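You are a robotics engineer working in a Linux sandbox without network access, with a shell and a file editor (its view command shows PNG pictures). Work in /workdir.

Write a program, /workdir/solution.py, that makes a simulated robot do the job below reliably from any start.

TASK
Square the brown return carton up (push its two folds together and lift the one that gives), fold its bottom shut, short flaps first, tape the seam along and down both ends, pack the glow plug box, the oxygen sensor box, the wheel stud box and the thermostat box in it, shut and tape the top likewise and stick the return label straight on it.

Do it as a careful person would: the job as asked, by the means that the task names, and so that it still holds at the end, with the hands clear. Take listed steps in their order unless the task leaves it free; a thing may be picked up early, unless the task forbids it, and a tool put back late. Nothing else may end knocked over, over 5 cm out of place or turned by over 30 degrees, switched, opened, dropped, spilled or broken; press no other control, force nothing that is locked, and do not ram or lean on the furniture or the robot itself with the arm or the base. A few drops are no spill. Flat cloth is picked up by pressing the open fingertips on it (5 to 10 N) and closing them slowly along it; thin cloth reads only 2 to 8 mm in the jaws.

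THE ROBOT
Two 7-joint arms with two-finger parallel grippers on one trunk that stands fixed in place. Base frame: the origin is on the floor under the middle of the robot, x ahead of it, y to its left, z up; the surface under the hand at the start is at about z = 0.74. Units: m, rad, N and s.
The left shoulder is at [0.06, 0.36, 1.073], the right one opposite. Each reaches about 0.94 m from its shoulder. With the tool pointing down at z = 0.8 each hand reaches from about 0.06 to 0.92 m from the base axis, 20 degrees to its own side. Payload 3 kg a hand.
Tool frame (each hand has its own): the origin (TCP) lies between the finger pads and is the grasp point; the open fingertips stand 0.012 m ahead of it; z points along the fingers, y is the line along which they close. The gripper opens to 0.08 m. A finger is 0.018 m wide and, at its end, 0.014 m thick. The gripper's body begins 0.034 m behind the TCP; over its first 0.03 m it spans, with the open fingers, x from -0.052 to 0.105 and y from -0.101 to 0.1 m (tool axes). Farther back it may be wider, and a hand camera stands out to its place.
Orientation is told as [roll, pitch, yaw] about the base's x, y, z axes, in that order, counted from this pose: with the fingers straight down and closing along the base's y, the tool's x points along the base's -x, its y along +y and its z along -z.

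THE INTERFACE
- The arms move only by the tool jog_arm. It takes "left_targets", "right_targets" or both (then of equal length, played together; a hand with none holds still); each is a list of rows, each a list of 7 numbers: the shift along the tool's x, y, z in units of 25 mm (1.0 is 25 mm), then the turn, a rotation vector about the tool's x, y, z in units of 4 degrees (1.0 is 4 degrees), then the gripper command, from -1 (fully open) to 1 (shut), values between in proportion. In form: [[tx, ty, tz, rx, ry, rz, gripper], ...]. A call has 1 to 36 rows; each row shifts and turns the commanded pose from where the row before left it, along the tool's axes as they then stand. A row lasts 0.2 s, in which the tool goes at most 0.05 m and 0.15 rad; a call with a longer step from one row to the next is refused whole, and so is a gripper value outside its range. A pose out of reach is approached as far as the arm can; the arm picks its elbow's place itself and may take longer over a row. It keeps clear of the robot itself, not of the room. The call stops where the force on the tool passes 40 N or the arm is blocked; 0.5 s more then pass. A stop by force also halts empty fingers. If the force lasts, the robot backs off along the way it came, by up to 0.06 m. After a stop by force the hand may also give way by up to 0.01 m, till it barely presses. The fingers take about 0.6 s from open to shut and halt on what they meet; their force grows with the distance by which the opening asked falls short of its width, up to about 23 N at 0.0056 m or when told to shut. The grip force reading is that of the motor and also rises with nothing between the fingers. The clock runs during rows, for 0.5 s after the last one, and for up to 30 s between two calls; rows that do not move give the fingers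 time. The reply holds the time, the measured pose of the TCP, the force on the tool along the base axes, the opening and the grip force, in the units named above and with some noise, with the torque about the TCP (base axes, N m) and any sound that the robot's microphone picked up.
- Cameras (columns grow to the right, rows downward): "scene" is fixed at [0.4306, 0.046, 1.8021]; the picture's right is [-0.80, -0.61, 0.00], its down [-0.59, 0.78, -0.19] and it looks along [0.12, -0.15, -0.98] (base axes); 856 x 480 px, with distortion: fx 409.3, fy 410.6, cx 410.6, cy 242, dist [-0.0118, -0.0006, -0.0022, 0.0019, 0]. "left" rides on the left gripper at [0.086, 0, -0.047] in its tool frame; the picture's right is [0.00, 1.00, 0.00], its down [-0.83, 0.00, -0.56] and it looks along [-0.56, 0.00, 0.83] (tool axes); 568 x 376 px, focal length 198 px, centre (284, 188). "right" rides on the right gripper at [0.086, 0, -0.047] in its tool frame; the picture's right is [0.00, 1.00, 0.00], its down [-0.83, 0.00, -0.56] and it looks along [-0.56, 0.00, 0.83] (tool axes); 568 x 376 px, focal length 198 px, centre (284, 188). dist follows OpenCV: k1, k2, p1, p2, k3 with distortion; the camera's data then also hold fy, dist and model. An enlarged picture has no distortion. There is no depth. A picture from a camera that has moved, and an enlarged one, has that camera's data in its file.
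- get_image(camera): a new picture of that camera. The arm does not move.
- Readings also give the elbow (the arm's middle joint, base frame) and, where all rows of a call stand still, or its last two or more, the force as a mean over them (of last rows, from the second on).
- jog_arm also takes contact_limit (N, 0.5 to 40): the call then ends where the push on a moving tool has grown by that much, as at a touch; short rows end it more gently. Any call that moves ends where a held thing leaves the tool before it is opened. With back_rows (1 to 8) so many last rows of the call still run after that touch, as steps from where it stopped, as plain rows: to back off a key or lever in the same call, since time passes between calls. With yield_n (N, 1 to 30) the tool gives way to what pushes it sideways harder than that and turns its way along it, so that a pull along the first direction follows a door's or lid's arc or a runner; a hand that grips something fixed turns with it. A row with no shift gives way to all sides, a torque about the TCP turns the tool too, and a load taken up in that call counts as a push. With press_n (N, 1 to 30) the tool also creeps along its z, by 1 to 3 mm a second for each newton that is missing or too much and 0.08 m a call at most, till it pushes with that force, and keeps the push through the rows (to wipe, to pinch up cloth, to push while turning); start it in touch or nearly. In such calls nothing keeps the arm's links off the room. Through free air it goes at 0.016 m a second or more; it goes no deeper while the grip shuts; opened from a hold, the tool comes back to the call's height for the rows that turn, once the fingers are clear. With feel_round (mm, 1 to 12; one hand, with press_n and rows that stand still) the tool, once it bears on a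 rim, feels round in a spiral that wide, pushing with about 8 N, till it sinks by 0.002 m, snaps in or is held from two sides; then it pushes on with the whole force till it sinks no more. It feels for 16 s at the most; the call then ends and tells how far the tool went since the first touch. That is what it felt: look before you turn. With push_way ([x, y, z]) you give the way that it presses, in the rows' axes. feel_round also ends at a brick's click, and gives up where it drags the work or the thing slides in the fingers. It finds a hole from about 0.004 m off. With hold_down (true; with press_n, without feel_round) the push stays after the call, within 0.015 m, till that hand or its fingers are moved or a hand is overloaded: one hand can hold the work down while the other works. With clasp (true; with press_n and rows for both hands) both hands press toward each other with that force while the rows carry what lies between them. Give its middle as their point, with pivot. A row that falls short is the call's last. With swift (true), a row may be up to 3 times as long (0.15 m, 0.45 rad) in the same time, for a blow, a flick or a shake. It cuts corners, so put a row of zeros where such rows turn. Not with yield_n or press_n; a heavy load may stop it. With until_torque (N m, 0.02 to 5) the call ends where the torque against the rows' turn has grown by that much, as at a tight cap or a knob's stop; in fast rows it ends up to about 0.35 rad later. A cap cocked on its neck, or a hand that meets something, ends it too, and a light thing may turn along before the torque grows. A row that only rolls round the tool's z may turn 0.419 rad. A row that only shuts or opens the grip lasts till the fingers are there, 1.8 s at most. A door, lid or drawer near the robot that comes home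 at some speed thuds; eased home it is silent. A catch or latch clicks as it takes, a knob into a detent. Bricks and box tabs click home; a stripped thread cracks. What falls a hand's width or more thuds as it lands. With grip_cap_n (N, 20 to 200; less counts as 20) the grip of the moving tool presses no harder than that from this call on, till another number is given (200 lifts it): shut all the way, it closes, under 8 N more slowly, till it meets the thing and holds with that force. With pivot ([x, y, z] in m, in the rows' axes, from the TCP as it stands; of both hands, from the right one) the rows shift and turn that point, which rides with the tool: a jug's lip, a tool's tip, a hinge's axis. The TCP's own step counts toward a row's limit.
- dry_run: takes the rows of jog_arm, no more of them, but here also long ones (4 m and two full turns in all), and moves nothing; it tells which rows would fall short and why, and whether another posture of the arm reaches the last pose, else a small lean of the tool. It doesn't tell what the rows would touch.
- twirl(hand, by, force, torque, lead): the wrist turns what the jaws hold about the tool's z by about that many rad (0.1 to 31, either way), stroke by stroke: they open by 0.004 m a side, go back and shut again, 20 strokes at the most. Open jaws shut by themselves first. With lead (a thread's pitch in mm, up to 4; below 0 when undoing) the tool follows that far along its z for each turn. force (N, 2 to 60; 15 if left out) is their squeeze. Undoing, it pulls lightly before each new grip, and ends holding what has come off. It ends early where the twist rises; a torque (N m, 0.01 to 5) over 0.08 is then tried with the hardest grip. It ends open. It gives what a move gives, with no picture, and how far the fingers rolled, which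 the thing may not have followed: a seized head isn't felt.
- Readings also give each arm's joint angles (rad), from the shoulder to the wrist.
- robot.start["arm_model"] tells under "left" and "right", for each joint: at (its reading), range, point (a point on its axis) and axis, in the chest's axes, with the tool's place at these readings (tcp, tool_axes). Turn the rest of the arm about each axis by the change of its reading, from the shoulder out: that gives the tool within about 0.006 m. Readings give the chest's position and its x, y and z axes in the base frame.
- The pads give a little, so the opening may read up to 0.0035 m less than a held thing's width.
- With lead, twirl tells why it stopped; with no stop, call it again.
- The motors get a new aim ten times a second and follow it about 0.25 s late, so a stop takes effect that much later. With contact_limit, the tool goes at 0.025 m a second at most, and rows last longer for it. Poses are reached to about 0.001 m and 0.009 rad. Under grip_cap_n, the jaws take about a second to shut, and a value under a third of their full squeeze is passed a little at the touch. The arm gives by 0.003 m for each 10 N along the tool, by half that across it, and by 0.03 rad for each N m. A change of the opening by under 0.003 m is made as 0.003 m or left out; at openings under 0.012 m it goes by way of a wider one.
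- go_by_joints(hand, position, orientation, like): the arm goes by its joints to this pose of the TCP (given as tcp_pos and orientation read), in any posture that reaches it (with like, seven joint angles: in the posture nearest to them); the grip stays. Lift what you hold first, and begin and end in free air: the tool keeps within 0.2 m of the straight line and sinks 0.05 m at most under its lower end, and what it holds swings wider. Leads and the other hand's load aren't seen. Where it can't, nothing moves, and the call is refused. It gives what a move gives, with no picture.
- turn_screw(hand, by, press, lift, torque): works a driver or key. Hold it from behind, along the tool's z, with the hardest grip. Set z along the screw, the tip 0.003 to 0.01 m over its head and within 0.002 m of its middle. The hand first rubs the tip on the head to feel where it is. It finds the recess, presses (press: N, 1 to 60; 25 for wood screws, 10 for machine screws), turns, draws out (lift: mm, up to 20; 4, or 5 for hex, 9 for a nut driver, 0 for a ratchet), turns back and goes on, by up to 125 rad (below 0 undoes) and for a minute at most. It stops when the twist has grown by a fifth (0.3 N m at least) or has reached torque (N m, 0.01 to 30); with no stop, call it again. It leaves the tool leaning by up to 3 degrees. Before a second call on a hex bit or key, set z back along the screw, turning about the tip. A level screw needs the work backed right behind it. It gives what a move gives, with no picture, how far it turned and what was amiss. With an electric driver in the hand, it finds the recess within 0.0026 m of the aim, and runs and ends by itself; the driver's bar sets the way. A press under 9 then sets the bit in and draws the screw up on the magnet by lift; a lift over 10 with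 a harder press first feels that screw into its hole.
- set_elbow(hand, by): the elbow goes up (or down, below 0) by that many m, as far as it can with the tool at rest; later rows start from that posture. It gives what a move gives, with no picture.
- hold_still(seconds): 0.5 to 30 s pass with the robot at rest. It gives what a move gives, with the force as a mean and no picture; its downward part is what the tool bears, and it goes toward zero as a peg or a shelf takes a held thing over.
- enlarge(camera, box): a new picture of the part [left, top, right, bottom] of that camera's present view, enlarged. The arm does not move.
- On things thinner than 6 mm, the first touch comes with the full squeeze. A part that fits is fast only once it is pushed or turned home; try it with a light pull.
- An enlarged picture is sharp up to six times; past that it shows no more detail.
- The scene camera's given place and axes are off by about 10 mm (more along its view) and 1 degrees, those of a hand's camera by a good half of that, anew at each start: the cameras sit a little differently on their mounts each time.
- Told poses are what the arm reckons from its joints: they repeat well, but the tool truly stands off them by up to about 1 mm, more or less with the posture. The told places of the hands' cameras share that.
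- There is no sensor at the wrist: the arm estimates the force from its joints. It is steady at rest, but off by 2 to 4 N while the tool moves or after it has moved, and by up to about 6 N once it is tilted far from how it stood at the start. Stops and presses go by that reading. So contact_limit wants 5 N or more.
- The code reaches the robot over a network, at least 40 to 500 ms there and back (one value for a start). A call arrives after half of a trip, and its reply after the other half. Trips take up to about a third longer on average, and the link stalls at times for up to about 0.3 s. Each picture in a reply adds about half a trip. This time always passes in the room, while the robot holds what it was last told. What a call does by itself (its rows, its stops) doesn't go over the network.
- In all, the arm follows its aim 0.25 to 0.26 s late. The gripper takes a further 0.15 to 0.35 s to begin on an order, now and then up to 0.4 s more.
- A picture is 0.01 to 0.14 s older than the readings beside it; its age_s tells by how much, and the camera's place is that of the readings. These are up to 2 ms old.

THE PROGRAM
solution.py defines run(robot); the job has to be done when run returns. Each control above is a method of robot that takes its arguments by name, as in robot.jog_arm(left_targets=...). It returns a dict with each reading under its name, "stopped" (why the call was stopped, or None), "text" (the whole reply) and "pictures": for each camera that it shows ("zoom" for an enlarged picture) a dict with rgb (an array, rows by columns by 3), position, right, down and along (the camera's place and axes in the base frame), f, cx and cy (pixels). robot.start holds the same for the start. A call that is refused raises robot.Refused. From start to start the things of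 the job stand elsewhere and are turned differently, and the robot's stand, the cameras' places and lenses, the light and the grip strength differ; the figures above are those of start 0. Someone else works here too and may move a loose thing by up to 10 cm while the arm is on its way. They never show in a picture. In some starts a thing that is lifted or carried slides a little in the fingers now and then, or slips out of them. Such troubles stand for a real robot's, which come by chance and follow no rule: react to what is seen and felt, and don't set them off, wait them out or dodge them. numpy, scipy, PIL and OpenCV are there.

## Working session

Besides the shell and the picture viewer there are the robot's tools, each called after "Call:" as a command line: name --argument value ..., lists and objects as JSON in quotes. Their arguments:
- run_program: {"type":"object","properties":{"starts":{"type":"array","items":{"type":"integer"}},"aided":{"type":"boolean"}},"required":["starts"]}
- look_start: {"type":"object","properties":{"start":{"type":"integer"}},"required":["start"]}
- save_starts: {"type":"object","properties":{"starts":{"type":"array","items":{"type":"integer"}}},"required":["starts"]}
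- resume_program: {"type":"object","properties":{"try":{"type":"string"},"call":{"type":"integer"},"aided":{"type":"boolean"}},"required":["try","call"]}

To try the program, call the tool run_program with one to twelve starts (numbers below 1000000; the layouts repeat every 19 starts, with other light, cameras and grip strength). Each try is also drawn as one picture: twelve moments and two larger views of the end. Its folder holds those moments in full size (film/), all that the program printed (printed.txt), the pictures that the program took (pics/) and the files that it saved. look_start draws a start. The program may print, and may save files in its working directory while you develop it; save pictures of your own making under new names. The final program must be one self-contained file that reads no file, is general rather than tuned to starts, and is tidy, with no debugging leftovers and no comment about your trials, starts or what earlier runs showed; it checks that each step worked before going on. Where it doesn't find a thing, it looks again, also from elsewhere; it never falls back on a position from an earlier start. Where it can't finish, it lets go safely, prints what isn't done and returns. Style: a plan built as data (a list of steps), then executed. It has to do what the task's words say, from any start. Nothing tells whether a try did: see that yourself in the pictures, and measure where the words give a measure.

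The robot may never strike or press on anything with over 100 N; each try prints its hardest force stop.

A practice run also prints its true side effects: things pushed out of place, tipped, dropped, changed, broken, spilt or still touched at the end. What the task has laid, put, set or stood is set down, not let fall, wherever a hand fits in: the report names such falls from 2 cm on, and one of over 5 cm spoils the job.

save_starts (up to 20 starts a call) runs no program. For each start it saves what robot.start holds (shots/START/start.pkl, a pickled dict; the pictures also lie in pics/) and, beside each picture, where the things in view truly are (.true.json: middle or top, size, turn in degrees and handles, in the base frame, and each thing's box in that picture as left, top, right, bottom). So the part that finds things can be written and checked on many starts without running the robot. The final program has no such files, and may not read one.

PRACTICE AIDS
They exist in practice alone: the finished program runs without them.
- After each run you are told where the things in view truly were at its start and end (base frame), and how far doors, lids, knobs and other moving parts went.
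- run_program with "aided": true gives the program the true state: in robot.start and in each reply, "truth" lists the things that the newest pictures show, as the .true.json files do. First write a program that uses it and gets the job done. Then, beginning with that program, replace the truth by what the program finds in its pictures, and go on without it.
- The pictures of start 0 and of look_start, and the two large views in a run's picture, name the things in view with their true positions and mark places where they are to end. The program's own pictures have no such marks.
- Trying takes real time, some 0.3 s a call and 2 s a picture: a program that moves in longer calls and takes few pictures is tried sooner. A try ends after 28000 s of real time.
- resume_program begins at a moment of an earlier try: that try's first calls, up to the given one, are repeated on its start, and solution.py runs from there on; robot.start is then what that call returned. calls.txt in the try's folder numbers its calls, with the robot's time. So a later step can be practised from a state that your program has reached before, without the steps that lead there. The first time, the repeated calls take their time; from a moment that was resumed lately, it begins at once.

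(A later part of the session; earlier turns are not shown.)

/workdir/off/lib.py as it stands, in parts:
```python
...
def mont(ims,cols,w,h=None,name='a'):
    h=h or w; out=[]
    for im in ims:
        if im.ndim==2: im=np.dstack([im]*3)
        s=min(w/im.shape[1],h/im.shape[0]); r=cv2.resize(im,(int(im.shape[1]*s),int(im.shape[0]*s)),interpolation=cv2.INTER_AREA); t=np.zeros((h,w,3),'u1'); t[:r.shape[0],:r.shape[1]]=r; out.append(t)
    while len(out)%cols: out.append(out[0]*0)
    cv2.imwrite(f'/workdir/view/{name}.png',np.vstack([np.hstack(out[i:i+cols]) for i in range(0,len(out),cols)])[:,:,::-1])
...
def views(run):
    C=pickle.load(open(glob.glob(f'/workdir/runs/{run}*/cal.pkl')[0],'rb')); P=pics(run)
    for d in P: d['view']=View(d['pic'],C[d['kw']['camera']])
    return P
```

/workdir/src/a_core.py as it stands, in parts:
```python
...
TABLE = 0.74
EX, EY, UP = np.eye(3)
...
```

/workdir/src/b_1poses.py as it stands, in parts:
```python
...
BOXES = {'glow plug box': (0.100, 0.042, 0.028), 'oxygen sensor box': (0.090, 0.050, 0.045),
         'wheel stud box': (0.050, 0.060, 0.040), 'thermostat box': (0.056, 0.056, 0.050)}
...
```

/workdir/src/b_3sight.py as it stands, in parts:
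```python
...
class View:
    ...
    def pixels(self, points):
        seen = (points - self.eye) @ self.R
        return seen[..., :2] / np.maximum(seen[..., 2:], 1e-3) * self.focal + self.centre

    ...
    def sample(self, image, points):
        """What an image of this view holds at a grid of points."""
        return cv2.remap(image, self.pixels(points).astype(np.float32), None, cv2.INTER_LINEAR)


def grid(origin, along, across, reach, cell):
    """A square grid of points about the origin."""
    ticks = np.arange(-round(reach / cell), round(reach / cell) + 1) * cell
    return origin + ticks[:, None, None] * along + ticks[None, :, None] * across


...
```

```bash
cd /workdir/src; cat b_2room.py b_3sight.py c_steps.py z_dev.py
```

```text
# ---------------------------------------------------------------- room for the hands

def lattice(xs, ys, zs):
    return np.stack(np.meshgrid(xs, ys, zs), -1).reshape(-1, 3)


PALM = np.vstack([lattice([-0.022, 0.022], np.linspace(-0.101, 0.101, 11), [-0.034, -0.06, -0.09]),
                  lattice([-0.056, -0.04], [-0.03, 0, 0.03], [-0.046, -0.085]),
                  lattice([0.045, 0.072, 0.09, 0.111], [-0.022, 0, 0.022], [-0.049, -0.086]),
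                  lattice([-0.045, 0, 0.045], [-0.045, 0, 0.045], [-0.12, -0.16, -0.2])])


def hand_points(pose):
    """Points on the outside of a hand."""
    half = pose.gap / 2
    fingers = [lattice([-0.009, 0.009], [-half - thick, half + thick], [z]) for z, thick in ((TIP, 0.014), (-0.008, 0.018), (-0.025, 0.026))]
    return np.vstack([PALM] + fingers) @ pose.R.T + pose.p


class Block:
    """Something box-shaped that stands on the table."""

    def __init__(self, frame, size):
        self.frame, self.size = frame, np.array(size, float)

    def distance(self, points):
        """How far the nearest of the points is from it; below 0 when one is inside."""
        out = np.abs(self.frame.local(points)) - self.size * [0.5, 0.5, 1]
        return (np.linalg.norm(np.maximum(out, 0), axis=1) + np.minimum(out.max(axis=1), 0)).min()

    def outline(self):
        """Points round its foot."""
        grid = lattice(np.linspace(-0.5, 0.5, 9), np.linspace(-0.5, 0.5, 9), [0])
        return (grid[np.abs(grid).max(axis=1) > 0.49] * self.size) @ self.frame.R.T + self.frame.o

    def gap_to(self, other):
        return min(self.distance(other.outline()), other.distance(self.outline()))


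def clearance(poses, blocks):
    """The least room that the hand has at any of the poses."""
    points = np.vstack([hand_points(pose) for pose in poses])
    return min((block.distance(points) for block in blocks), default=1.0)

# ---------------------------------------------------------------- cameras

class View:
    """A picture with its camera, whose told place and axes are corrected by a shift and a turn."""

    def __init__(self, picture, correction):
        self.rgb = picture['rgb']
        told = np.column_stack([picture['right'], picture['down'], picture['along']])
        self.eye, self.R = picture['position'] + told @ correction[:3], told @ turn(correction[3:])
        self.focal = np.array([picture['f'], picture.get('fy', picture['f'])])
        self.centre = np.array([picture['cx'], picture['cy']]) - 0.5
        self.size = np.array(self.rgb.shape[1::-1])

    def pixels(self, points):
        seen = (points - self.eye) @ self.R
        return seen[..., :2] / np.maximum(seen[..., 2:], 1e-3) * self.focal + self.centre

    def shows(self, points):
        pixels = self.pixels(points)
        return ((pixels >= 0) & (pixels <= self.size - 1)).all(axis=-1)

    def spots(self, pixels, height):
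        """Where the pixels' lines of sight meet the level at that height over the table."""
        rays = ((np.array(pixels) - self.centre) / self.focal) @ self.R[:, :2].T + self.R[:, 2]
        return self.eye + rays * (TABLE + height - self.eye[2]) / np.minimum(rays[..., 2:], -1e-3)

    def sample(self, image, points):
        """What an image of this view holds at a grid of points."""
        return cv2.remap(image, self.pixels(points).astype(np.float32), None, cv2.INTER_LINEAR)


def grid(origin, along, across, reach, cell):
    """A square grid of points about the origin."""
    ticks = np.arange(-round(reach / cell), round(reach / cell) + 1) * cell
    return origin + ticks[:, None, None] * along + ticks[None, :, None] * across


PAD = [(0, 12), (8.3, 12), (8.3, -4.5), (0, -4.5)]
FINGER = [(8.3, 12), (13.2, 12), (13.2, -4.5), (21, -15), (14.5, -15), (7.5, -4.5), (8.3, -4.5)]


def find_fingers(view, pose, face, sides, off):
    """Looks for the black pads in their white fingers on one face of the hand: a point, its pixel and how well they match."""
    cell, half = 0.0004, 55
    pattern = np.zeros((2 * half + 1,) * 2, np.float32)
    for side in sides:
        for shape, shade in ((PAD, -1), (FINGER, 1)):
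            cv2.fillPoly(pattern, [np.int32((np.array(shape) * [side, 1] * 0.001 / cell + half) * 16)], shade, shift=4)
    counted = np.where(pattern != 0, 1, 0.4 * cv2.dilate(np.abs(pattern), np.ones((13, 1)))).astype(np.float32)
    point = pose.p + pose.R @ [0.009 * face, off, 0]
    points = grid(point, pose.R[:, 2], pose.R[:, 1], 0.04 if off else 0.08, cell)
    shades = np.log(view.sample(view.rgb, points).mean(axis=2, dtype=np.float32) + 20)
    match = np.nan_to_num(cv2.matchTemplate(shades, pattern, cv2.TM_CCOEFF_NORMED, mask=counted), posinf=0)
    match *= view.shows(points)[half:-half, half:-half]
    row, column = np.unravel_index(match.argmax(), match.shape)
    return point, view.pixels(points[row + half, column + half]), match.max()


def camera_correction(sightings, shift, tilt, noise):
    """The shift and turn of a camera that bring points onto the pixels where they were seen."""
    def misses(correction):
        views = [View(picture, correction) for picture, _, _ in sightings]
        off = [(view.pixels(point) - pixel) / view.focal * np.linalg.norm(point - view.eye) / noise for view, (_, point, pixel) in zip(views, sightings)]
        return np.r_[np.ravel(off), correction[:3] / shift, correction[3:] / (tilt * D)]
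    rough = least_squares(misses, np.zeros(6), x_scale=0.01, loss='soft_l1', f_scale=3).x
    fit = least_squares(misses, rough, x_scale=0.01, loss='cauchy', f_scale=4)
    return fit.x, np.linalg.norm(fit.fun[:-6].reshape(-1, 2), axis=1) * noise


# ---------------------------------------------------------------- the steps

def park(job, *hands):
    job.arms.travel(0.36, **{hand: PARK[hand] for hand in hands or SIDE})


def both(make, values):
    return {hand: [make(hand, v) for v in values] for hand in SIDE}


def lifted(job, by, *hands):
    job.arms.move(**{hand: job.arms.aim[hand].raised(by) for hand in hands or SIDE})


def slide_blank(job, blank, goal):
    arms = job.arms
    def on(hand, frame, z):
        return edge_pose(frame, hand, 0.01 if hand == 'left' else -0.19, z + 0.0025, 8)
    arms.travel(0.18, **{hand: on(hand, blank, 0.03) for hand in SIDE})
    arms.move(**{hand: on(hand, blank, 0.004) for hand in SIDE}, step=0.008)
    say(job, 'press')
    arms.move(**both(lambda hand, k: on(hand, blank.toward(goal, k), 0.004), (0.25, 0.5, 0.75, 1)), step=0.012, swing=0.04)
    say(job, 'slid')
    lifted(job, 0.06)


def square_up(job, blank):
    arms = job.arms
    left, right = squaring_poses(blank, 2, -0.008)
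    arms.travel(0.08, left=left.raised(0.03), right=right.raised(0.03))
    arms.move(left, right.at_height(0.014), step=0.01)
    for stages, step in ((((2, 0.015), (3, 0.015), (4, 0.015), (6, 0.012), (8, 0.009), (12, 0.006), (16, 0.004), (22, 0.003), (30, 0.002)), 0.004),
                         (((40, 0.001), (50, 0), (60, 0), (70, 0), (80, 0), (88, 0, 0.01), (95, 0, 0.012)), 0.01)):
        arms.move(*map(list, zip(*(squaring_poses(blank, *stage) for stage in stages))), step=step)
        say(job, 'raised'); snap(job)
    for press in (-0.03, -0.008, -0.004, -0.001, 0.002, 0.005):
        arms.move(right=hook_pose(blank, 95, press), step=0.004)
        say(job, f'hook{press}')
        if arms.force('right')[2] > 8:
            break
    away = arms.aim['left'].moved(blank.R @ [0, 0.05, 0.05])
    arms.move(left=[away, away.moved(blank.R @ [0, 0.17, 0.15])], step=0.025)
    arms.move(right=[hook_pose(blank, angle, press) for angle in (105, 115, 125, 132)], step=0.012)
    say(job, 'over'); snap(job)
    arms.wait(6)
    arms.move(right=[hook_pose(blank, angle, press - 0.003) for angle in (125, 115, 105, 95)] + [hook_pose(blank, 85, -0.012)], step=0.015)
    arms.move(right=arms.aim['right'].moved(blank.R @ [0, -0.06, 0.03]))
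    job.carton = blank.shifted(0, -SHIFT - 0.01)


def quarter_roll(job, grips, below, ahead, goal, drawn_by):
    """Rolls the held carton a quarter turn over its far edge, which is drawn to its place by that angle."""
    edges = job.carton.shifted(ahead, 0), goal.shifted(-below, 0)
    def at(hand, angle, lift):
        frame = edges[0].toward(edges[1], min(1, angle / drawn_by)).shifted(below * sin(angle) - ahead * cos(angle), 0)
        return rolled_pose(frame, below * cos(angle) + ahead * sin(angle) + lift, angle, grips[hand])
    job.arms.move(**{hand: [at(hand, angle, 0.004) for angle in range(0, 91, 10)] for hand in grips}, step=0.012, swing=0.07)
    say(job, 'rolled'); snap(job)
    job.arms.move(**{hand: at(hand, 90, -0.001) for hand in grips}, step=0.003)
    say(job, 'down')
    job.carton = goal


def stand_up(job, ahead):
    """Takes the lying carton by a near short flap and stands it on the station with that end up."""
    arms = job.arms
    def at(gap, back):
        return rolled_pose(job.carton, WIDTH, 0, pinch_pose(gap, back))
    arms.travel(0.27, left=Pose(at(0.05, 0.08).at_height(0.25).p, job.carton.R @ upright(180, 35), 0.05))
    arms.move(left=[at(0.05, 0.07).raised(0.04), at(0.05, 0.035)])
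    arms.move(left=at(0.05, 0.0), step=0.012)
    arms.move(left=at(0.0, 0.0))
    say(job, 'pinch'); snap(job)
    quarter_roll(job, {'left': pinch_pose(0.0)}, WIDTH, ahead, job.station, 50)
    for back in (0.0, 0.06):
        arms.move(left=rolled_pose(job.carton, ahead, 90, pinch_pose(0.04, back)), step=0.02)
    snap(job)


def lay_down(job):
    """Clasps the end walls of the standing carton and lays it down with its open end toward the robot."""
    arms = job.arms
    def at(hand, off, lift=0.0):
        return rolled_pose(job.carton, MIDDLE_TO_FLAP_END + lift, 0, clasp_pose(hand, off))
    arms.travel(0.26, **{hand: at(hand, 0.04, 0.06) for hand in SIDE})
    arms.move(**both(at, (0.02,)))
    for off in (0.002, -0.005):
        arms.move(**both(at, (off,)), step=0.005)
        say(job, 'clasp'); snap(job)
    quarter_roll(job, {hand: clasp_pose(hand, -0.005) for hand in SIDE}, MIDDLE_TO_FLAP_END, WIDTH, job.station.shifted(0.03, 0), 90)
    arms.move(**both(lambda hand, off: rolled_pose(job.carton, WIDTH, 90, clasp_pose(hand, off)), (0.003, 0.012)), step=0.005)
    arms.move(**{hand: rolled_pose(job.carton, WIDTH + 0.06, 90, clasp_pose(hand, 0.05)) for hand in SIDE})
    snap(job)


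def fold_short_flaps(job, end, start, depth, seconds):
    arms, rim = job.arms, RIM[end]
    def at(hand, angle):
        return folding_pose(job.carton, hand, 'short', rim, angle)
    arms.travel(rim + 0.14, **{hand: at(hand, start).raised(0.06) for hand in SIDE})
    arms.move(**both(at, (start,)), step=0.025)
    arms.move(**both(at, np.linspace(start, depth, 13)), step=0.01)
    say(job, 'short'); snap(job)
    arms.wait(seconds)
    arms.move(**both(at, (depth - 15, 90, 70, 50)), step=0.01)
    arms.move(**{hand: at(hand, 50).moved(job.carton.R @ [0, 0.03 * side, 0.09]) for hand, side in SIDE.items()})
    snap(job)


def fold_long_top_flaps(job):
    arms, carton, rim = job.arms, job.carton, RIM['top']
    def at(hand, *angles):
        return [folding_pose(carton, hand, 'long', rim, angle, {'left': 0.0, 'right': 0.04}[hand]) for angle in angles]
    arms.travel(0.25, left=keeper_pose(carton, 0.24), right=at('right', -54)[0].moved(carton.R @ [0, -0.1, 0.1]))
    arms.move(left=keeper_pose(carton, 0.17), step=0.02)
    arms.move(left=keeper_pose(carton, rim - 0.004), step=0.008)
    arms.move(right=[at('right', -54)[0].raised(0.05)] + at('right', -54), step=0.02)
    say(job, 'keep'); snap(job)
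    arms.move(right=at('right', *range(-40, 81, 10)), step=0.01)
    say(job, 'far70'); snap(job)
    arms.move(left=[keeper_pose(carton, 0.19), keeper_pose(carton, 0.25).moved(carton.R @ [-0.03, 0.08, 0])], step=0.02)
    arms.move(right=at('right', 90) + [at('right', 90)[0].raised(-0.01)], step=0.006)
    say(job, 'far90'); snap(job)
    arms.travel(0.22, left=at('left', -64)[0].raised(0.07))
    arms.move(left=at('left', -64), step=0.02)
    for angles in (range(-50, 1, 10), range(10, 41, 10), range(50, 101, 10)):
        arms.move(left=at('left', *angles), step=0.01)
        say(job, 'near'); snap(job)
    arms.wait(6)
    arms.move(**{hand: at(hand, 70, 45, 25) for hand in SIDE}, step=0.012)
    arms.move(**{hand: at(hand, 25)[0].moved(carton.R @ [0, 0.04 * side, 0.07]) for hand, side in SIDE.items()})
    snap(job)


def fold_long_flaps(job, end):
    arms, rim = job.arms, RIM[end]
    def at(hand, angle):
        return folding_pose(job.carton, hand, 'long', rim, angle)
    arms.travel(rim + 0.15, **{hand: at(hand, -25).raised(0.06) for hand in SIDE})
    arms.move(**both(at, (-25,)), step=0.025)
    arms.move(**both(at, (-10, 5, 20, 40, 60, 75, 90)), step=0.01)
    say(job, 'long'); snap(job)
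    arms.wait(8)
    arms.move(**both(at, (70, 45, 35)), step=0.012)
    arms.move(**{hand: at(hand, 35).moved(job.carton.R @ [0, 0.04 * side, 0.07]) for hand, side in SIDE.items()})
    snap(job)


def take_gun(job, gun):
    arms = job.arms
    grasp = gun.pose(HANDLE + UP * 0.029, GUN_GRASP, 0.056)
    arms.travel(0.22, right=grasp.raised(0.05))
    arms.move(right=grasp, step=0.012)
    arms.move(right=grasp.opened(0.0))
    arms.move(right=grasp.opened(0.0).raised(0.03), step=0.008)
    say(job, 'gun', ['right'])
    arms.move(right=grasp.opened(0.0).raised(0.25), step=0.025)
    job.gun_grasp = grasp


def tape(job, end):
    arms, carton, rim = job.arms, job.carton, RIM[end]
    top, wall = rim + ROLLER_RADIUS, LENGTH + ROLLER_RADIUS
    def roll(*way, step=0.006):
        arms.move(right=[gun_pose(carton, *w) for w in way], step=step, swing=0.07)
        say(job, f'{np.round(way[-1], 3).tolist()} rips={arms.heard.count("rip")}', ['right'])
    arms.travel(0.33, right=READY['right'].opened(0.0), step=0.03)
    for angles in WAY_TO_TAPING:
        arms.take_posture('right', angles)
        say(job, 'posture', ['right'])
    arms.travel(rim + 0.13, left=seam_pose(carton, rim + 0.08))
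    arms.move(left=seam_pose(carton, rim - 0.007), step=0.008)
    say(job, 'hold', ['left']); snap(job)
    roll((-0.20, 0.24, -30), step=0.02)
    snap(job, show=('gun',)); mark(job)
    roll((-wall - 0.03, rim + 0.02, -50), (-wall - 0.012, rim - 0.042, -50), step=0.02)
    roll((-wall + 0.006, rim - 0.042, -50), step=0.004)
    roll((-wall + 0.006, rim - 0.006, -50))
    roll((-wall - 0.003, rim + 0.002, -50), (-wall + 0.004, top + 0.004, -25), (-0.117, top + 0.004, 10))
    roll((-0.117, top - 0.005, 10), (-0.01, top - 0.005, 10))
    arms.move(left=seam_pose(carton, rim + 0.04), step=0.012)
    arms.travel(0.0, left=PARK['left'].moved([0.15, -0.1, 0.05]))
    snap(job)
    roll((0.117, top - 0.005, 10))
    roll((0.120, top + 0.004, 10), (wall - 0.002, top + 0.002, 40), (wall + 0.005, rim + 0.002, 70))
    mark(job)
    tape_end(job, end)
def tape_end(job, end):
    arms, carton, rim = job.arms, job.carton, RIM[end]
    top, wall = rim + ROLLER_RADIUS, LENGTH + ROLLER_RADIUS
    def roll(*way, step=0.006):
        arms.move(right=[gun_pose(carton, *w) for w in way], step=step, swing=0.07)
        say(job, f'{np.round(way[-1], 3).tolist()} rips={arms.heard.count("rip")}', ['right'])
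    over = [seam_pose(carton, rim + z, y, 0) for y, z in ((0.50, 0.24), (0.16, 0.22), (0.02, 0.15), (0.02, 0.02))]
    arms.move(left=over)
    arms.move(left=seam_pose(carton, rim - 0.007, 0.02, 0), step=0.006)
    say(job, 'pin', ['left']); snap(job, 'pin', carton.at(0, 0.1, rim), 0.6)
    roll((wall + 0.003, rim - 0.008, 70), (wall - 0.006, rim - 0.010, 70), step=0.004)
    roll((wall - 0.006, rim - 0.045, 70))
    mark(job)
    roll((wall + 0.02, rim - 0.045, 70), (wall + 0.12, rim - 0.02, 70), step=0.012)
    snap(job, end + '_cut', carton.at(0, 0.1, rim), 0.5)
    arms.move(left=over[::-1])
    park(job, 'left')
    roll((wall + 0.06, rim + 0.05, 55), (0.08, 0.25, 10), step=0.03)


def put_gun_back(job):
    arms, grasp = job.arms, job.gun_grasp
    arms.travel(0.38, right=grasp.opened(0.0).raised(0.2), step=0.03)
    say(job, 'gun over', ['right'])
    arms.move(right=grasp.opened(0.0).raised(0.02), step=0.025)
    arms.move(right=grasp.opened(0.0), step=0.004)
    say(job, 'gun down', ['right'])
    arms.move(right=grasp)
    arms.move(right=grasp.raised(0.12))
    snap(job, show=('gun',))


def splay(job, kind, far):
    arms = job.arms
    def at(hand, angle):
        return splay_pose(job.carton, hand, kind, max(angle, -far[hand]))
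    arms.travel(0.25, **{hand: at(hand, 15).raised(0.06) for hand in SIDE})
    arms.move(**both(at, (15,)), step=0.02)
    arms.move(**both(at, (0, -15, -30, -45, -60, -78, -100)), step=0.01)
    say(job, 'splay'); snap(job)
    arms.wait(2)
    arms.move(**both(at, (-55, -35, -20)), step=0.012)
    arms.move(**{hand: at(hand, -20).moved(job.carton.R @ [0, 0.04 * side, 0.1]) for hand, side in SIDE.items()})
    snap(job)


def take_box(job, name, pitch, off_centre):
    arms = job.arms
    box, others = tframe(job, name), tblocks(job, name)
    grasps = [g for g in box_grasps(name, box, pitch, off_centre) if wrist_room('left', g) > 15 and reach_room('left', g) > 0.01]
    grasp = max(grasps, key=lambda g: min(0.02, clearance([g], others)) + wrist_room('left', g) * 1e-5)
    log(name, 'room %.3f' % clearance([grasp], others))
    arms.travel(0.25, left=grasp.raised(0.06))
    arms.move(left=grasp, step=0.015)
    arms.move(left=grasp.opened(0.0))
    say(job, 'grip', ['left'])
    arms.move(left=grasp.opened(0.0).raised(0.05), step=0.015)
    say(job, 'lifted', ['left'])


def pack(job, name):
    arms, berth = job.arms, BERTHS[name]
    take_box(job, name, berth.pitch, berth.off_centre)
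    width = arms.gap('left')
    down = FLOOR * (2 if berth.roll else 1) + BOXES[name][2] * cos(berth.roll) + width / 2 * sin(abs(berth.roll)) + 0.0015
    def at(z, share, gap=None):
        return inside_pose(job.carton, berth.x, berth.y * share, z, berth.pitch, berth.roll * share, gap)
    arms.travel(0.26, left=at(0.26, 0), step=0.03)
    tcarton(job)
    arms.move(left=[at(0.2, 0.3), at(down + 0.07, 1)], step=0.02)
    arms.move(left=at(down, 1), step=0.008, contact_limit=12)
    say(job, 'in', ['left']); snap(job, show=('box', 'inside'))
    for gap in (width + 0.008, width + 0.024) if berth.roll else (width + 0.009,):
        arms.move(left=at(down, 1, gap))
    snap(job, show=('box', 'inside'))
    arms.move(left=[at(down + 0.07, 1), at(0.24, 0)], step=0.02)
    snap(job, show=('box', 'inside'))


def take_label(job, label):
    arms = job.arms
    arms.travel(0.25, left=label_pose(label, -0.10, 0.2, 0.024))
    arms.move(left=label_pose(label, -0.07, 0.082, 0.024), step=0.02)
    arms.move(left=label_pose(label, -0.040, 0.075, 0.024), step=0.008)
    arms.move(left=[label_pose(label, -0.040, z, gap) for z, gap in ((0.076, 0.012), (0.078, 0.0), (0.080, 0.0), (0.082, 0.0), (0.082, 0.0))])
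    say(job, 'label', ['left']); snap(job, 'l0', label.at(-0.03, 0, 0.08), 0.25, show=('label',))
    arms.move(left=[label_pose(label, x, z, 0.0) for x, z in ((-0.05, 0.095), (-0.06, 0.13))], step=0.005)
    arms.move(left=label_pose(label, -0.06, 0.22, 0.0), step=0.012)
    say(job, 'peeled', ['left']); snap(job, 'l1', label.at(-0.03, 0, 0.15), 0.3, show=('label',))


class Job:
    def __init__(self, robot):
        self.robot = robot
        self.arms = Arms(robot)
        self.station = self.carton = self.gun_grasp = None


# ---------------------------------------------------------------- DEV
import pickle, traceback
ARM_MODEL = {'left': {'axis': [[0.0, 0.0, -1.0], [0.2298, 0.9732, 0.0], [0.0344, -0.0081, -0.9994], [0.309, 0.9511, 0.0029], [-0.8424, 0.2722, 0.4651], [0.3071, 0.9517, -0.0007], [0.0015, 0.0003, 1.0]], 'point': [[0.06, 0.36, 0.0], [0.06, 0.36, 0.0], [0.0491, 0.3626, 0.3158], [0.1275, 0.3371, 0.3187], [0.4874, 0.2205, 0.2132], [0.4874, 0.2205, 0.2132], [0.571, 0.1934, 0.106]], 'at': [0.23178, -0.03543, 0.08238, 2.08986, 0.00419, 1.08839, 0.31398], 'tcp': [0.5709, 0.1934, 0.006], 'tool_axes': [[-1.0, -0.0018, 0.0015], [-0.0018, 1.0, -0.0003], [-0.0015, -0.0003, -1.0]]}, 'right': {'axis': [[0.0, 0.0, 1.0], [-0.0637, 0.998, 0.0], [-0.1539, -0.0098, 0.988], [-0.1337, 0.991, -0.011], [0.8572, 0.1101, -0.5032], [-0.1268, 0.9919, 0.001], [-0.0025, 0.0007, -1.0]], 'point': [[0.06, -0.36, 0.0], [0.06, -0.36, 0.0], [0.0114, -0.3631, 0.3122], [0.0921, -0.3521, 0.3249], [0.4623, -0.3035, 0.203], [0.4623, -0.3035, 0.203], [0.5493, -0.2922, 0.0958]], 'at': [0.0637, -0.15481, 0.07121, 2.25252, 0.01379, 1.04598, 0.12689], 'tcp': [0.5491, -0.2922, -0.0042], 'tool_axes': [[-1.0, -0.0002, 0.0025], [-0.0002, 1.0, 0.0007], [-0.0025, 0.0007, -1.0]]}}
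KEEP = True
def log(*a):
    with open('log.txt', 'a') as f: print(*a, file=f)
class Spy:
    """Counts calls, logs moves."""
    def __init__(s, robot): s._r = robot; s.n = 0; s.Refused = robot.Refused; s.start = dict(robot.start); s.start.setdefault('arm_model', ARM_MODEL); s.truth = {}; s.k = 0; s.read = {}; s.tag = ''; s.note(robot.start)
    def note(s, o):
        for t in o.get('truth') or []: s.truth[t['name'].replace('brown return ', '')] = t
    def __getattr__(s, name):
        def call(**kw):
            try: o = getattr(s._r, name)(**kw)
            except s.Refused as e: log('   REFUSED', name, str(e)[:200]); raise
            s.n += 1; s.note(o); s.last = o
            if 'left_tcp_pos' in o: s.read = o
            if name in ('get_image', 'enlarge') and KEEP:
                d = {k: v for k, v in {**s.read, **o}.items() if k != 'pictures'}; (p,) = o['pictures'].values(); d['pic'] = dict(p, rgb=cv2.imencode('.png', p['rgb'])[1]); d['kw'] = kw; d['all'] = dict(s.truth); d['tag'] = s.tag
                pickle.dump(d, open(f'p{s.n:04d}.pkl', 'wb'))
            extra = [l for l in o['text'].split('\n') if l and not l.startswith(('t:', 'left_', 'right_', 'chest', 'stops so', 'left joints allow', 'right joints allow', 'every row'))]
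            if extra and name not in ('get_image', 'enlarge'): log(f'#{s.n}   !{name}', ' | '.join(extra)[:260])
            return o
        return call
def say(job, tag, hands=('left', 'right')):
    A = job.arms; s = f'#{job.robot.n} t={A.now["t"]:.0f} {tag}'
    for h in hands:
        e = (A.pose(h).p-A.aim[h].p)*1000
        s += f' | {h[0]} e={np.round(e).astype(int).tolist()} F={np.round(A.force(h)).astype(int).tolist()} g={A.gap(h)*1000:.1f}'
    log(s.replace(', ', ','), '@@', *[np.round(A.now[h+'_joint angles'], 1).tolist() for h in hands])
def snap(job, name=None, at=None, size=0.5, cam='scene', show=('carton',)):
    R = job.robot
    o = R.get_image(camera=cam); p = o['pictures'][cam]; T = o.get('truth') or []
    if at is not None and name:
        d = at-p['position']; z = d@p['along']; u, v = p['cx']+p['f']*(d@p['right'])/z, p['cy']+p['f']*(d@p['down'])/z; half = p['f']*size/2/z; H, W = p['rgb'].shape[:2]
        p = R.enlarge(camera=cam, box=[int(x) for x in (max(0, u-half*W/H), max(0, v-half), min(W, u+half*W/H), min(H, v+half))])['pictures']['zoom']
    if name: cv2.imwrite(name+'.png', p['rgb'][:, :, ::-1] if cam == 'scene' else p['rgb'][::-1, ::-1, ::-1])
    s = []
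    for t in T:
        n = t['name']
        if not any(w in n for w in show) or ('inside' in n and 'inside' not in show): continue
        if 'now' in t:
            if abs(t['now']) > 2.5 and not n.endswith(('back wall', 'right wall')): s.append(''.join(w[0] for w in n.split()[3:])+'=%.0f' % t['now'])
        else:
            c = np.array(t.get('centre') or t['top']); c = job.carton.local(c) if getattr(job, 'carton', None) else c
            if c[1] < 0.2 or 'box' not in n or 'all' in show: s.append(f"{n.replace('brown return ', '').replace('carton in', 'in').split()[0]}={np.round(c*1000).astype(int).tolist()}/{t['yaw']:.0f}/{t.get('tilt', '')}")
    log(f'#{R.n}   S', name or '', ' '.join(sorted(s)).replace(', ', ','))
def dev_run(robot, script):
    job = Job(Spy(robot))
    try: script(job)
    except Exception: log(traceback.format_exc()[-700:])
    log('END', job.robot.n)
def mark(job): log('RESUME', job.robot.n, 't=%.1f' % job.arms.now['t'])
def tframe(job, name, dyaw=0):
    t = job.robot.truth[name]; return Frame(t['centre'], t['yaw']+dyaw)
def tblocks(job, but=None):
    return [Block(tframe(job, n), job.robot.truth[n]['size']) for n in [*BOXES, 'label feeder'] if n != but and n in job.robot.truth]
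def tcarton(job):
    t = job.robot.truth['carton inside']; job.carton = Frame(t.get('centre') or t['top'], t['yaw']+90)
def again(job, step, *args):
    for k in range(3):
        try: return step(job, *args)
        except Trouble as e:
            log('retry', e); job.arms.move(left=job.arms.aim['left'].opened(0.07).raised(0.1)); snap(job, show=('box',), cam='left')
    raise Trouble('thrice')
def run(robot): dev_run(robot, script)
def zoomat(job, at, size):
    p = job.robot.start['pictures']['scene']
    d = at-p['position']; z = d@p['along']; u, v = p['cx']+p['f']*(d@p['right'])/z, p['cy']+p['f']*(d@p['down'])/z; half = p['f']*size/2/z; H, W = p['rgb'].shape[:2]
    try: job.robot.enlarge(camera='scene', box=[int(x) for x in (max(0, u-half), max(0, v-half), min(W, u+half), min(H, v+half))])
    except job.robot.Refused: pass
```

```bash
cd /workdir; cat off/lib.py; cat off/v1.py; cat src/t1.py src/t2.py src/t3.py; cat src/B; cat dev/L dev/M dev/P; ls runs | tail -40; ls runs/069_start38
```

```text
import sys, glob, numpy as np
src=''.join(open(f).read()+'\n' for f in ['/workdir/src/a_core.py']+sorted(glob.glob('/workdir/src/b_*.py'))+sorted(glob.glob('/workdir/src/c_*.py')))
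exec(compile(src,'src','exec'))
sys.path.insert(0,'/workdir/dev')
import aik
np.set_printoptions(precision=2,suppress=True,linewidth=200)
def options(hand,pose,n=36):
    Q,m=aik.solve(hand,pose.p,pose.R,n); k=(Q[:,1]>=0)&(Q[:,9]>0.95); return np.c_[Q[k][:,:10],m[k]]
def best(hand,poses):
    return aik.best_path(hand,[(p.p,p.R) for p in poses])
MIR=np.diag([1.,-1,1])
def asright(hand,pose): return (pose.p,pose.R) if hand=='right' else (MIR@pose.p,MIR@pose.R@MIR)
def options(hand,pose,n=36):
    Q,m=aik.solve('right',*asright(hand,pose),n); k=(Q[:,1]>=0)&(Q[:,9]>0.95); return np.c_[Q[k][:,:10],m[k]]
def best(hand,poses): return aik.best_path('right',[asright(hand,p) for p in poses])
def top(hand,pose):
    o=options(hand,pose,120)
    if not len(o): return None
    return o[np.argmax(np.minimum(o[:,-1],0.5)*0.3+o[:,9])]
import pickle
_M=pickle.load(open('/workdir/shots/0/start.pkl','rb'))['arm_model']
def fk(hand,q,pts=False):
    m=_M[hand]; R=np.eye(3); t=np.zeros(3); P=[]
    for a,p,at,qq in zip(m['axis'],m['point'],m['at'],q):
        a=R@a; p=R@p+t; P.append(p+[0,0,1.073]); Q=turn(a/np.linalg.norm(a)*(qq-at)); R=Q@R; t=Q@(t-p)+p
    po=Pose(R@m['tcp']+t+[0,0,1.073],R@Rotation.from_matrix(np.array(m['tool_axes']).T).as_matrix())
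    return (po,np.array(P)) if pts else po
def load(f):
    d=pickle.load(open(f,'rb')); d['pic']['rgb']=cv2.imdecode(d['pic']['rgb'],1); return d
def pics(run): return [load(f) for f in sorted(glob.glob(f'/workdir/runs/{run}*/p0*.pkl'))]
def mont(ims,cols,w,h=None,name='a'):
    h=h or w; out=[]
    for im in ims:
        if im.ndim==2: im=np.dstack([im]*3)
        s=min(w/im.shape[1],h/im.shape[0]); r=cv2.resize(im,(int(im.shape[1]*s),int(im.shape[0]*s)),interpolation=cv2.INTER_AREA); t=np.zeros((h,w,3),'u1'); t[:r.shape[0],:r.shape[1]]=r; out.append(t)
    while len(out)%cols: out.append(out[0]*0)
    cv2.imwrite(f'/workdir/view/{name}.png',np.vstack([np.hstack(out[i:i+cols]) for i in range(0,len(out),cols)])[:,:,::-1])
def tcp(d,hand): return Pose(d[hand+'_tcp_pos'],Rotation.from_euler('xyz',d[hand+'_orientation']).as_matrix()@DOWN)
def views(run):
    C=pickle.load(open(glob.glob(f'/workdir/runs/{run}*/cal.pkl')[0],'rb')); P=pics(run)
    for d in P: d['view']=View(d['pic'],C[d['kw']['camera']])
    return P
from lib import *
def calib(P):
    C={}; S={h:[] for h in ('scene','left','right')}
    for d in P:
        if d['tag'].startswith('show'):
            pt,px,m=find_fingers(View(d['pic'],np.zeros(6)),tcp(d,d['tag'][5:]),-1,(1,-1),0)
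            if m>0.7: S['scene'].append((d['pic'],pt,px))
        if d['tag'].startswith('hover') and 'label' not in d['tag']:
            h=d['kw']['camera']
            for s in (1,-1):
                pt,px,m=find_fingers(View(d['pic'],np.zeros(6)),tcp(d,h),1,(s,),s*d[h+'_finger_gap']/2); S[h].append((d['pic'],pt,px))
    C['scene'],r=camera_correction(S['scene'],0.01,1,0.0006)
    for h in SIDE: C[h],r=camera_correction(S[h],0.006,0.5,0.0003)
    return C
if __name__=='__main__':
  for s in range(38,48):
    pickle.dump(calib(pics(f'069_start{s}')),open(f'/workdir/runs/069_start{s}/cal.pkl','wb'))
def tframe(job, name, dyaw=0):
    t = job.robot.truth[name]; return Frame(t['centre'], t['yaw']+dyaw)
def tblocks(job, but=None):
    return [Block(tframe(job, n), job.robot.truth[n]['size']) for n in [*BOXES, 'label feeder'] if n != but and n in job.robot.truth]
def shift_box(job, name, xy, yaw=0):
    for k in range(3):
        try: return shift_box1(job, name, xy, yaw)
        except Trouble as e:
            log('retry', e); job.arms.move(left=job.arms.aim['left'].opened(OPEN)); snap(job, show=('box',), cam='left')
def shift_box1(job, name, xy, yaw=0):
    A = job.arms; f = tframe(job, name); size = BOXES[name]; h = size[2]
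    opts = [f.pose([0, 0, h-0.005], upright(a), OPEN) for a in (0, 90, 180, 270) if size[1 if a % 180 == 0 else 0] < 0.07]
    opts = [g for g in opts if wrist_room('left', g) > 20]
    g = max(opts, key=lambda g: min(0.03, clearance([g], tblocks(job, name))) + wrist_room('left', g)*1e-5)
    log(name, 'room', clearance([g], tblocks(job, name)))
    A.travel(0.15, left=g.raised(0.06)); A.move(left=g, step=0.02); A.move(left=g.opened(0)); say(job,'grip',['left'])
    to = Pose([*xy, g.p[2]+0.001], upright(yaw), 0)
    A.travel(0.13, left=to.raised(0.02)); A.move(left=to, step=0.008); A.move(left=to.opened(OPEN)); lifted(job, 0.08, 'left')
def script(job):
    job.station = Frame([0.595, -0.175], 10)
    shift_box(job, 'wheel stud box', (0.56, 0.30)); shift_box(job, 'glow plug box', (0.68, 0.14))
    blank = tframe(job, 'carton', 90); goal = job.station.shifted(0.0, 0.04)
    slide_blank(job, blank, goal); job.carton = goal; snap(job, show=('carton', 'box'))
    square_up(job, goal); snap(job)
    log('RESUME', job.robot.n)
    tumble(job, WIDTH, MIDDLE_TO_FLAP_END, (0, 0.015), -45)
    log('RESUME', job.robot.n)
    fold_short_flaps(job, 'bottom', 150, 10)
    fold_long_flaps(job, 'bottom')
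    park(job, 'right')
    log('RESUME', job.robot.n)
def run(robot): dev_run(robot, script)
import re
def dry(job, **ways):
    rows, _ = job.arms.rows(ways, 1.0, 2.0)
    try: r = job.robot._r.dry_run(**{h+'_targets': v for h, v in rows.items()})['text']
    except job.robot.Refused as e: return 'R'
    m = re.search(r'row (\d+)', r)
    return '.' if 'every row' in r else ('M' if 'meet' in r else '0123456789abcdefghijklmnop'[int(m.group(1))] if m else '?')
def script(job):
    A, R = job.arms, job.robot
    XS, YS, YAWS = (0.51, 0.55, 0.6, 0.645), (-0.25, -0.21, -0.17, -0.13), (5, 10, 15, 20)
    A.straighten('left', 'right')
    for yaw in YAWS:
        for xs in XS:
            s = ''
            for ys in YS:
                C = Frame([xs, ys], yaw)
                f = lambda h, a: folding_pose(C, h, 'long', RIM['bottom'], a)
                s += dry(job, **{h: A.arc(h, f(h, -25).raised(0.06), 0.33)+[f(h, a) for a in (-25, 5, 50, 90)] for h in SIDE})
                f = lambda h, a: folding_pose(C, h, 'long', RIM['top'], a, {'left': 0.0, 'right': 0.04}[h])
                s += dry(job, **{h: A.arc(h, f(h, -54).raised(0.1), 0.25)+[f(h, a if h == 'left' else 90) for a in (-60, -25, 5, 50, 100)] for h in SIDE})+' '
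            log('long', yaw, xs, s)
    park(job, 'left')
    for q in WAY_TO_TAPING: A.take_posture('right', q)
    for yaw in YAWS:
        for xs in XS:
            s = ''
            for ys in YS:
                for rim in RIM.values():
                    top_, wall = rim+ROLLER_RADIUS, LENGTH+ROLLER_RADIUS
                    W = [(-0.20,0.24,-30),(-wall-0.03,rim+0.02,-50),(-wall,rim-0.042,-50),(-wall,rim,-50),(-wall,top_,-25),(-0.117,top_,10),(0.117,top_,10),(wall,top_,40),(wall,rim,70),(wall,rim-0.045,70),(wall+0.12,rim-0.02,70)]
                    s += dry(job, right=[gun_pose(Frame([xs, ys], yaw), *w) for w in W])
                s += ' '
            log('tape', yaw, xs, s)
def script(job):
    A = job.arms; C = job.carton = Frame([0.595, -0.178], 7); rim = RIM['bottom']
    def rub(hand, n, t, p, R, tag, gap, edge=0.009, depth=0.005):
        n, t = np.array(n, float), np.array(t, float)
        def at(off, s): return C.tips(p + n*off + t*s + R[:, 0]*edge, R, gap)
        A.travel(0.0, **{hand: at(0.03, 0)}); A.move(**{hand: [at(0.01, 0), at(-depth, 0)]}, step=0.006)
        out = []
        for s in (0.010, -0.010):
            A.move(**{hand: at(-depth, s)}, step=0.006); f = C.R.T @ A.force(hand); e = C.R.T @ (A.pose(hand).p - A.aim[hand].p)*1000
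            out.append(f'Ft={f@t:.1f} Fn={f@n:.1f} et={e@t:.1f} en={e@n:.1f}')
        log(tag, ' | '.join(out)); A.move(**{hand: at(0.03, 0)})
    A.travel(0.3, left=seam_pose(C, rim+0.02, 0.07, 20)); A.move(left=seam_pose(C, rim-0.014, 0.07, 20), step=0.006); say(job, 'pin')
    A.travel(0.3, right=C.tips([-0.04, -0.09, rim+0.04], upright(90, -20), 0.024))
    rub('right', UP, EY, np.array([-0.04, -0.09, rim]), turn(EY*4*D) @ upright(90, -20), 'top -20 rolled', 0.024, -0.009)
    rub('right', UP, EY, np.array([-0.04, -0.09, rim+0.004]), turn(EY*20*D) @ upright(90, 0), 'top x20', 0.0, 0)
    A.move(right=C.tips([0, -0.2, rim+0.04], upright(90, -20), 0.024))
    for a, gap in ((42, 0.0), (25, 0.0), (25, 0.024), (8, 0.0), (8, 0.024), (0, 0.024)):
        rub('right', -EY, EX, np.array([0, -LENGTH, 0.15]), upright(90, a-90), f'right wall {a} {gap}', gap)
    snap(job)
#!/bin/bash
# build: B [dev script ...]
cd /workdir/src; cat a_core.py b_*.py c_*.py z_dev.py "$@" > ../solution.py; python3 -c "import ast;ast.parse(open('/workdir/solution.py').read())"
#!/bin/bash
# show the newest run's log (short form); L -v for long
d=$(ls -d /workdir/runs/*/ | tail -1)
if [ "$1" = "-v" ]; then cat $d/log.txt; else sed 's/ @@.*//' $d/log.txt; fi
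/workdir/dev/R
#!/bin/bash
# montage of the newest run: M cols width names...
rm -f /workdir/view/a.png; d=$(ls -d /workdir/runs/*/ | tail -1); c=$1; w=$2; shift 2; cd $d
fs=""; for n in "$@"; do fs="$fs $n.png"; done
/workdir/dev/mont.py /workdir/view/a.png $c $w $fs
#!/usr/bin/env python3
# crops of the newest run's program pictures: P cols scale x0 y0 x1 y1 idx... (idx into sorted scene pics, negative from the end)
import cv2,numpy as np,glob,sys
d=sorted(glob.glob('/workdir/runs/*/'))[-1]
fs=sorted(glob.glob(d+'pics/*_scene.png'))
c=int(sys.argv[1]); s=float(sys.argv[2]); x0,y0,x1,y1=map(int,sys.argv[3:7])
ims=[cv2.resize(cv2.imread(fs[int(i)])[y0:y1,x0:x1],None,fx=s,fy=s,interpolation=cv2.INTER_CUBIC) for i in sys.argv[7:]]
while len(ims)%c: ims.append(np.zeros_like(ims[0]))
cv2.imwrite('/workdir/view/a.png',np.vstack([np.hstack(ims[i:i+c]) for i in range(0,len(ims),c)]))
040_start12
041_start12
042_start12
043_start12
044_start12
045_start12
046_start12
047_start12
048_start12
049_start12
050_start12
051_start12
052_start12
053_start12
054_start12
055_start12
056_start12
057_start12
058_start12
059_start12
060_start12
061_start12
062_start12
063_start12
064_start12
065_start12
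066_start12
067_start31
068_start22
069_start38
069_start39
069_start40
069_start41
069_start42
069_start43
069_start44
069_start45
069_start46
069_start47
070_start46
cal.pkl
calls.txt
film
film.png
log.txt
p0002.pkl
p0003.pkl
p0006.pkl
p0007.pkl
p0010.pkl
p0011.pkl
p0014.pkl
p0015.pkl
p0018.pkl
p0019.pkl
p0020.pkl
p0021.pkl
p0022.pkl
p0023.pkl
p0024.pkl
p0027.pkl
p0030.pkl
p0031.pkl
p0034.pkl
p0037.pkl
p0040.pkl
p0043.pkl
pics
printed.txt
solution.py
```

View /workdir/start0/pics/000_scene.png

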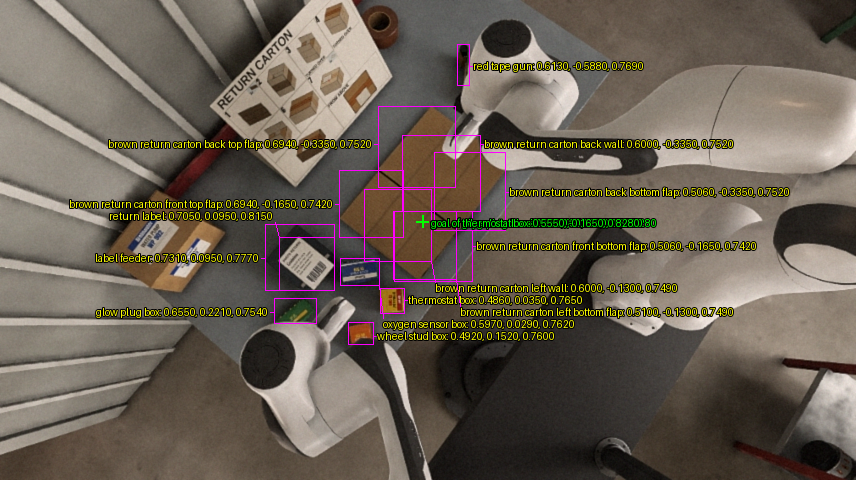

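```bash
cd /workdir/off; cat > m1.py <<'E'
from lib import *
ims=[]
for s in range(38,48):
    P=views(f'069_start{s}')
    d=[d for d in P if d['tag']=='full'][0]
    v=d['view']
    g=grid(np.array([0.72,-0.15,TABLE]),-EX,-EY,0.75,0.003)[80:430]
    ims.append(v.sample(v.rgb,g))
    if s==38: print([(d['tag'],d['kw']) for d in P]); print(d['pic'].keys())
mont(ims,3,500,350)
E
python3 m1.py
```

```text
[('fingers left', {'camera': 'left', 'box': [134, 170, 434, 376]}), ('fingers right', {'camera': 'right', 'box': [134, 170, 434, 376]}), ('show left', {'camera': 'scene', 'box': [274, 189, 359, 273]}), ('show right', {'camera': 'scene', 'box': [484, 188, 569, 273]}), ('show left', {'camera': 'scene', 'box': [303, 238, 389, 324]}), ('show right', {'camera': 'scene', 'box': [467, 137, 550, 220]}), ('show left', {'camera': 'scene', 'box': [269, 174, 379, 284]}), ('show right', {'camera': 'scene', 'box': [443, 127, 551, 235]}), ('full', {'camera': 'scene'}), ('blank', {'camera': 'scene', 'box': [358, 105, 575, 322]}), ('glow plug box', {'camera': 'scene', 'box': [234, 202, 316, 284]}), ('oxygen sensor box', {'camera': 'scene', 'box': [316, 202, 399, 285]}), ('wheel stud box', {'camera': 'scene', 'box': [276, 258, 360, 342]}), ('thermostat box', {'camera': 'scene', 'box': [324, 246, 409, 331]}), ('return label', {'camera': 'scene', 'box': [268, 156, 363, 251]}), ('ready', {'camera': 'right'}), ('hover red tape gun', {'camera': 'right'}), ('hover return label', {'camera': 'left'}), ('hover glow plug box', {'camera': 'left'}), ('hover oxygen sensor box', {'camera': 'left'}), ('hover wheel stud box', {'camera': 'left'}), ('hover thermostat box', {'camera': 'left'})]
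dict_keys(['position', 'right', 'down', 'along', 'f', 'cx', 'cy', 'fy', 'dist', 'model', 'age_s', 'rgb'])
```

View /workdir/view/a.png

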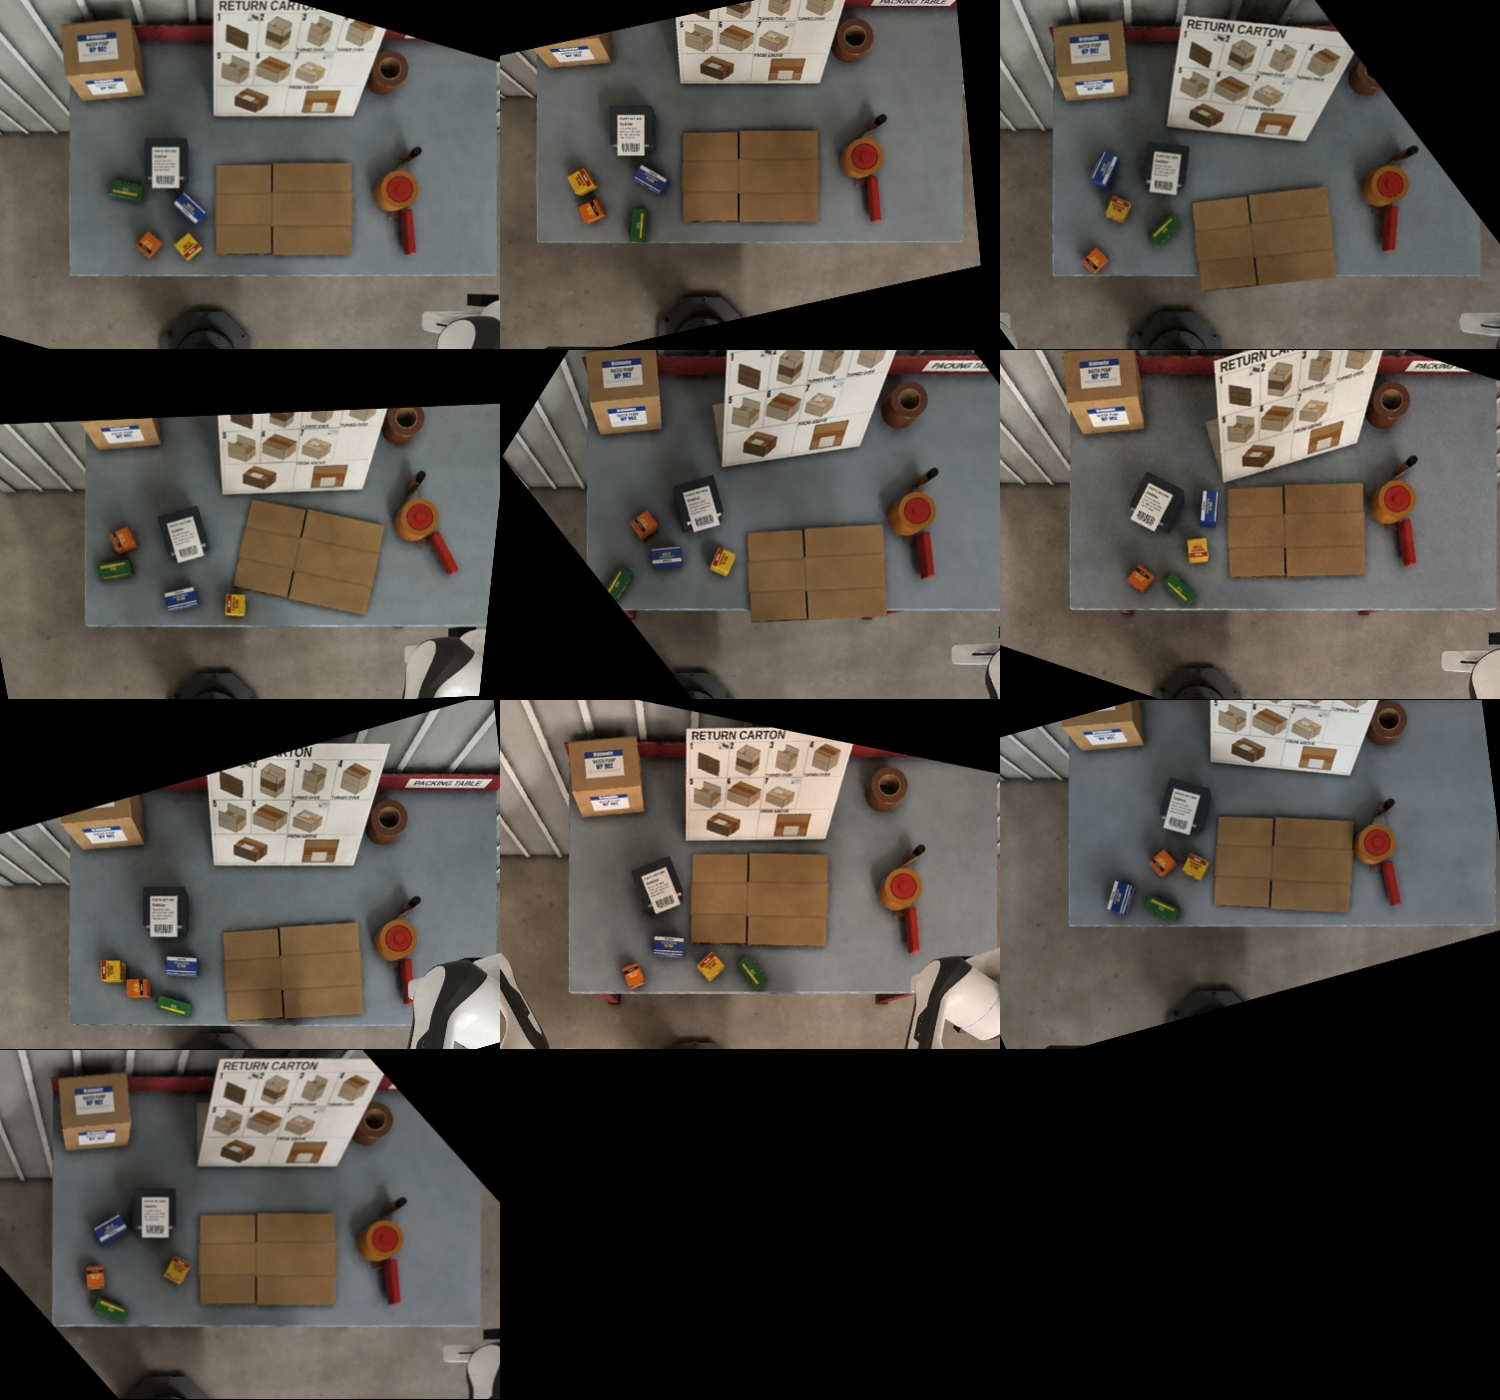

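```bash
cd /workdir/off; cat > m1.py <<'E'
from lib import *
ims=[]
for s in (38,41,45):
    P=views(f'069_start{s}')
    for pre in ('','hover '):
      for n in [*BOXES,'return label','red tape gun']:
        ds=[d for d in P if d['tag']==pre+n]
        if not ds: ims.append(np.zeros((9,9,3),'u1')); continue
        d=ds[0]; v=d['view']; c=np.array(P[-1]['all'][n]['centre']); r=0.075 if 'gun' not in n else 0.19
        u=v.pixels(c); k=r*v.focal[0]/np.linalg.norm(c-v.eye)
        M=np.array([[k/110,0,u[0]-k],[0,k/110,u[1]-k]])
        ims.append(cv2.warpAffine(v.rgb,M,(220,220),flags=cv2.INTER_CUBIC|cv2.WARP_INVERSE_MAP))
mont(ims,6,220)
E
python3 m1.py
```

```text
(no output)
```

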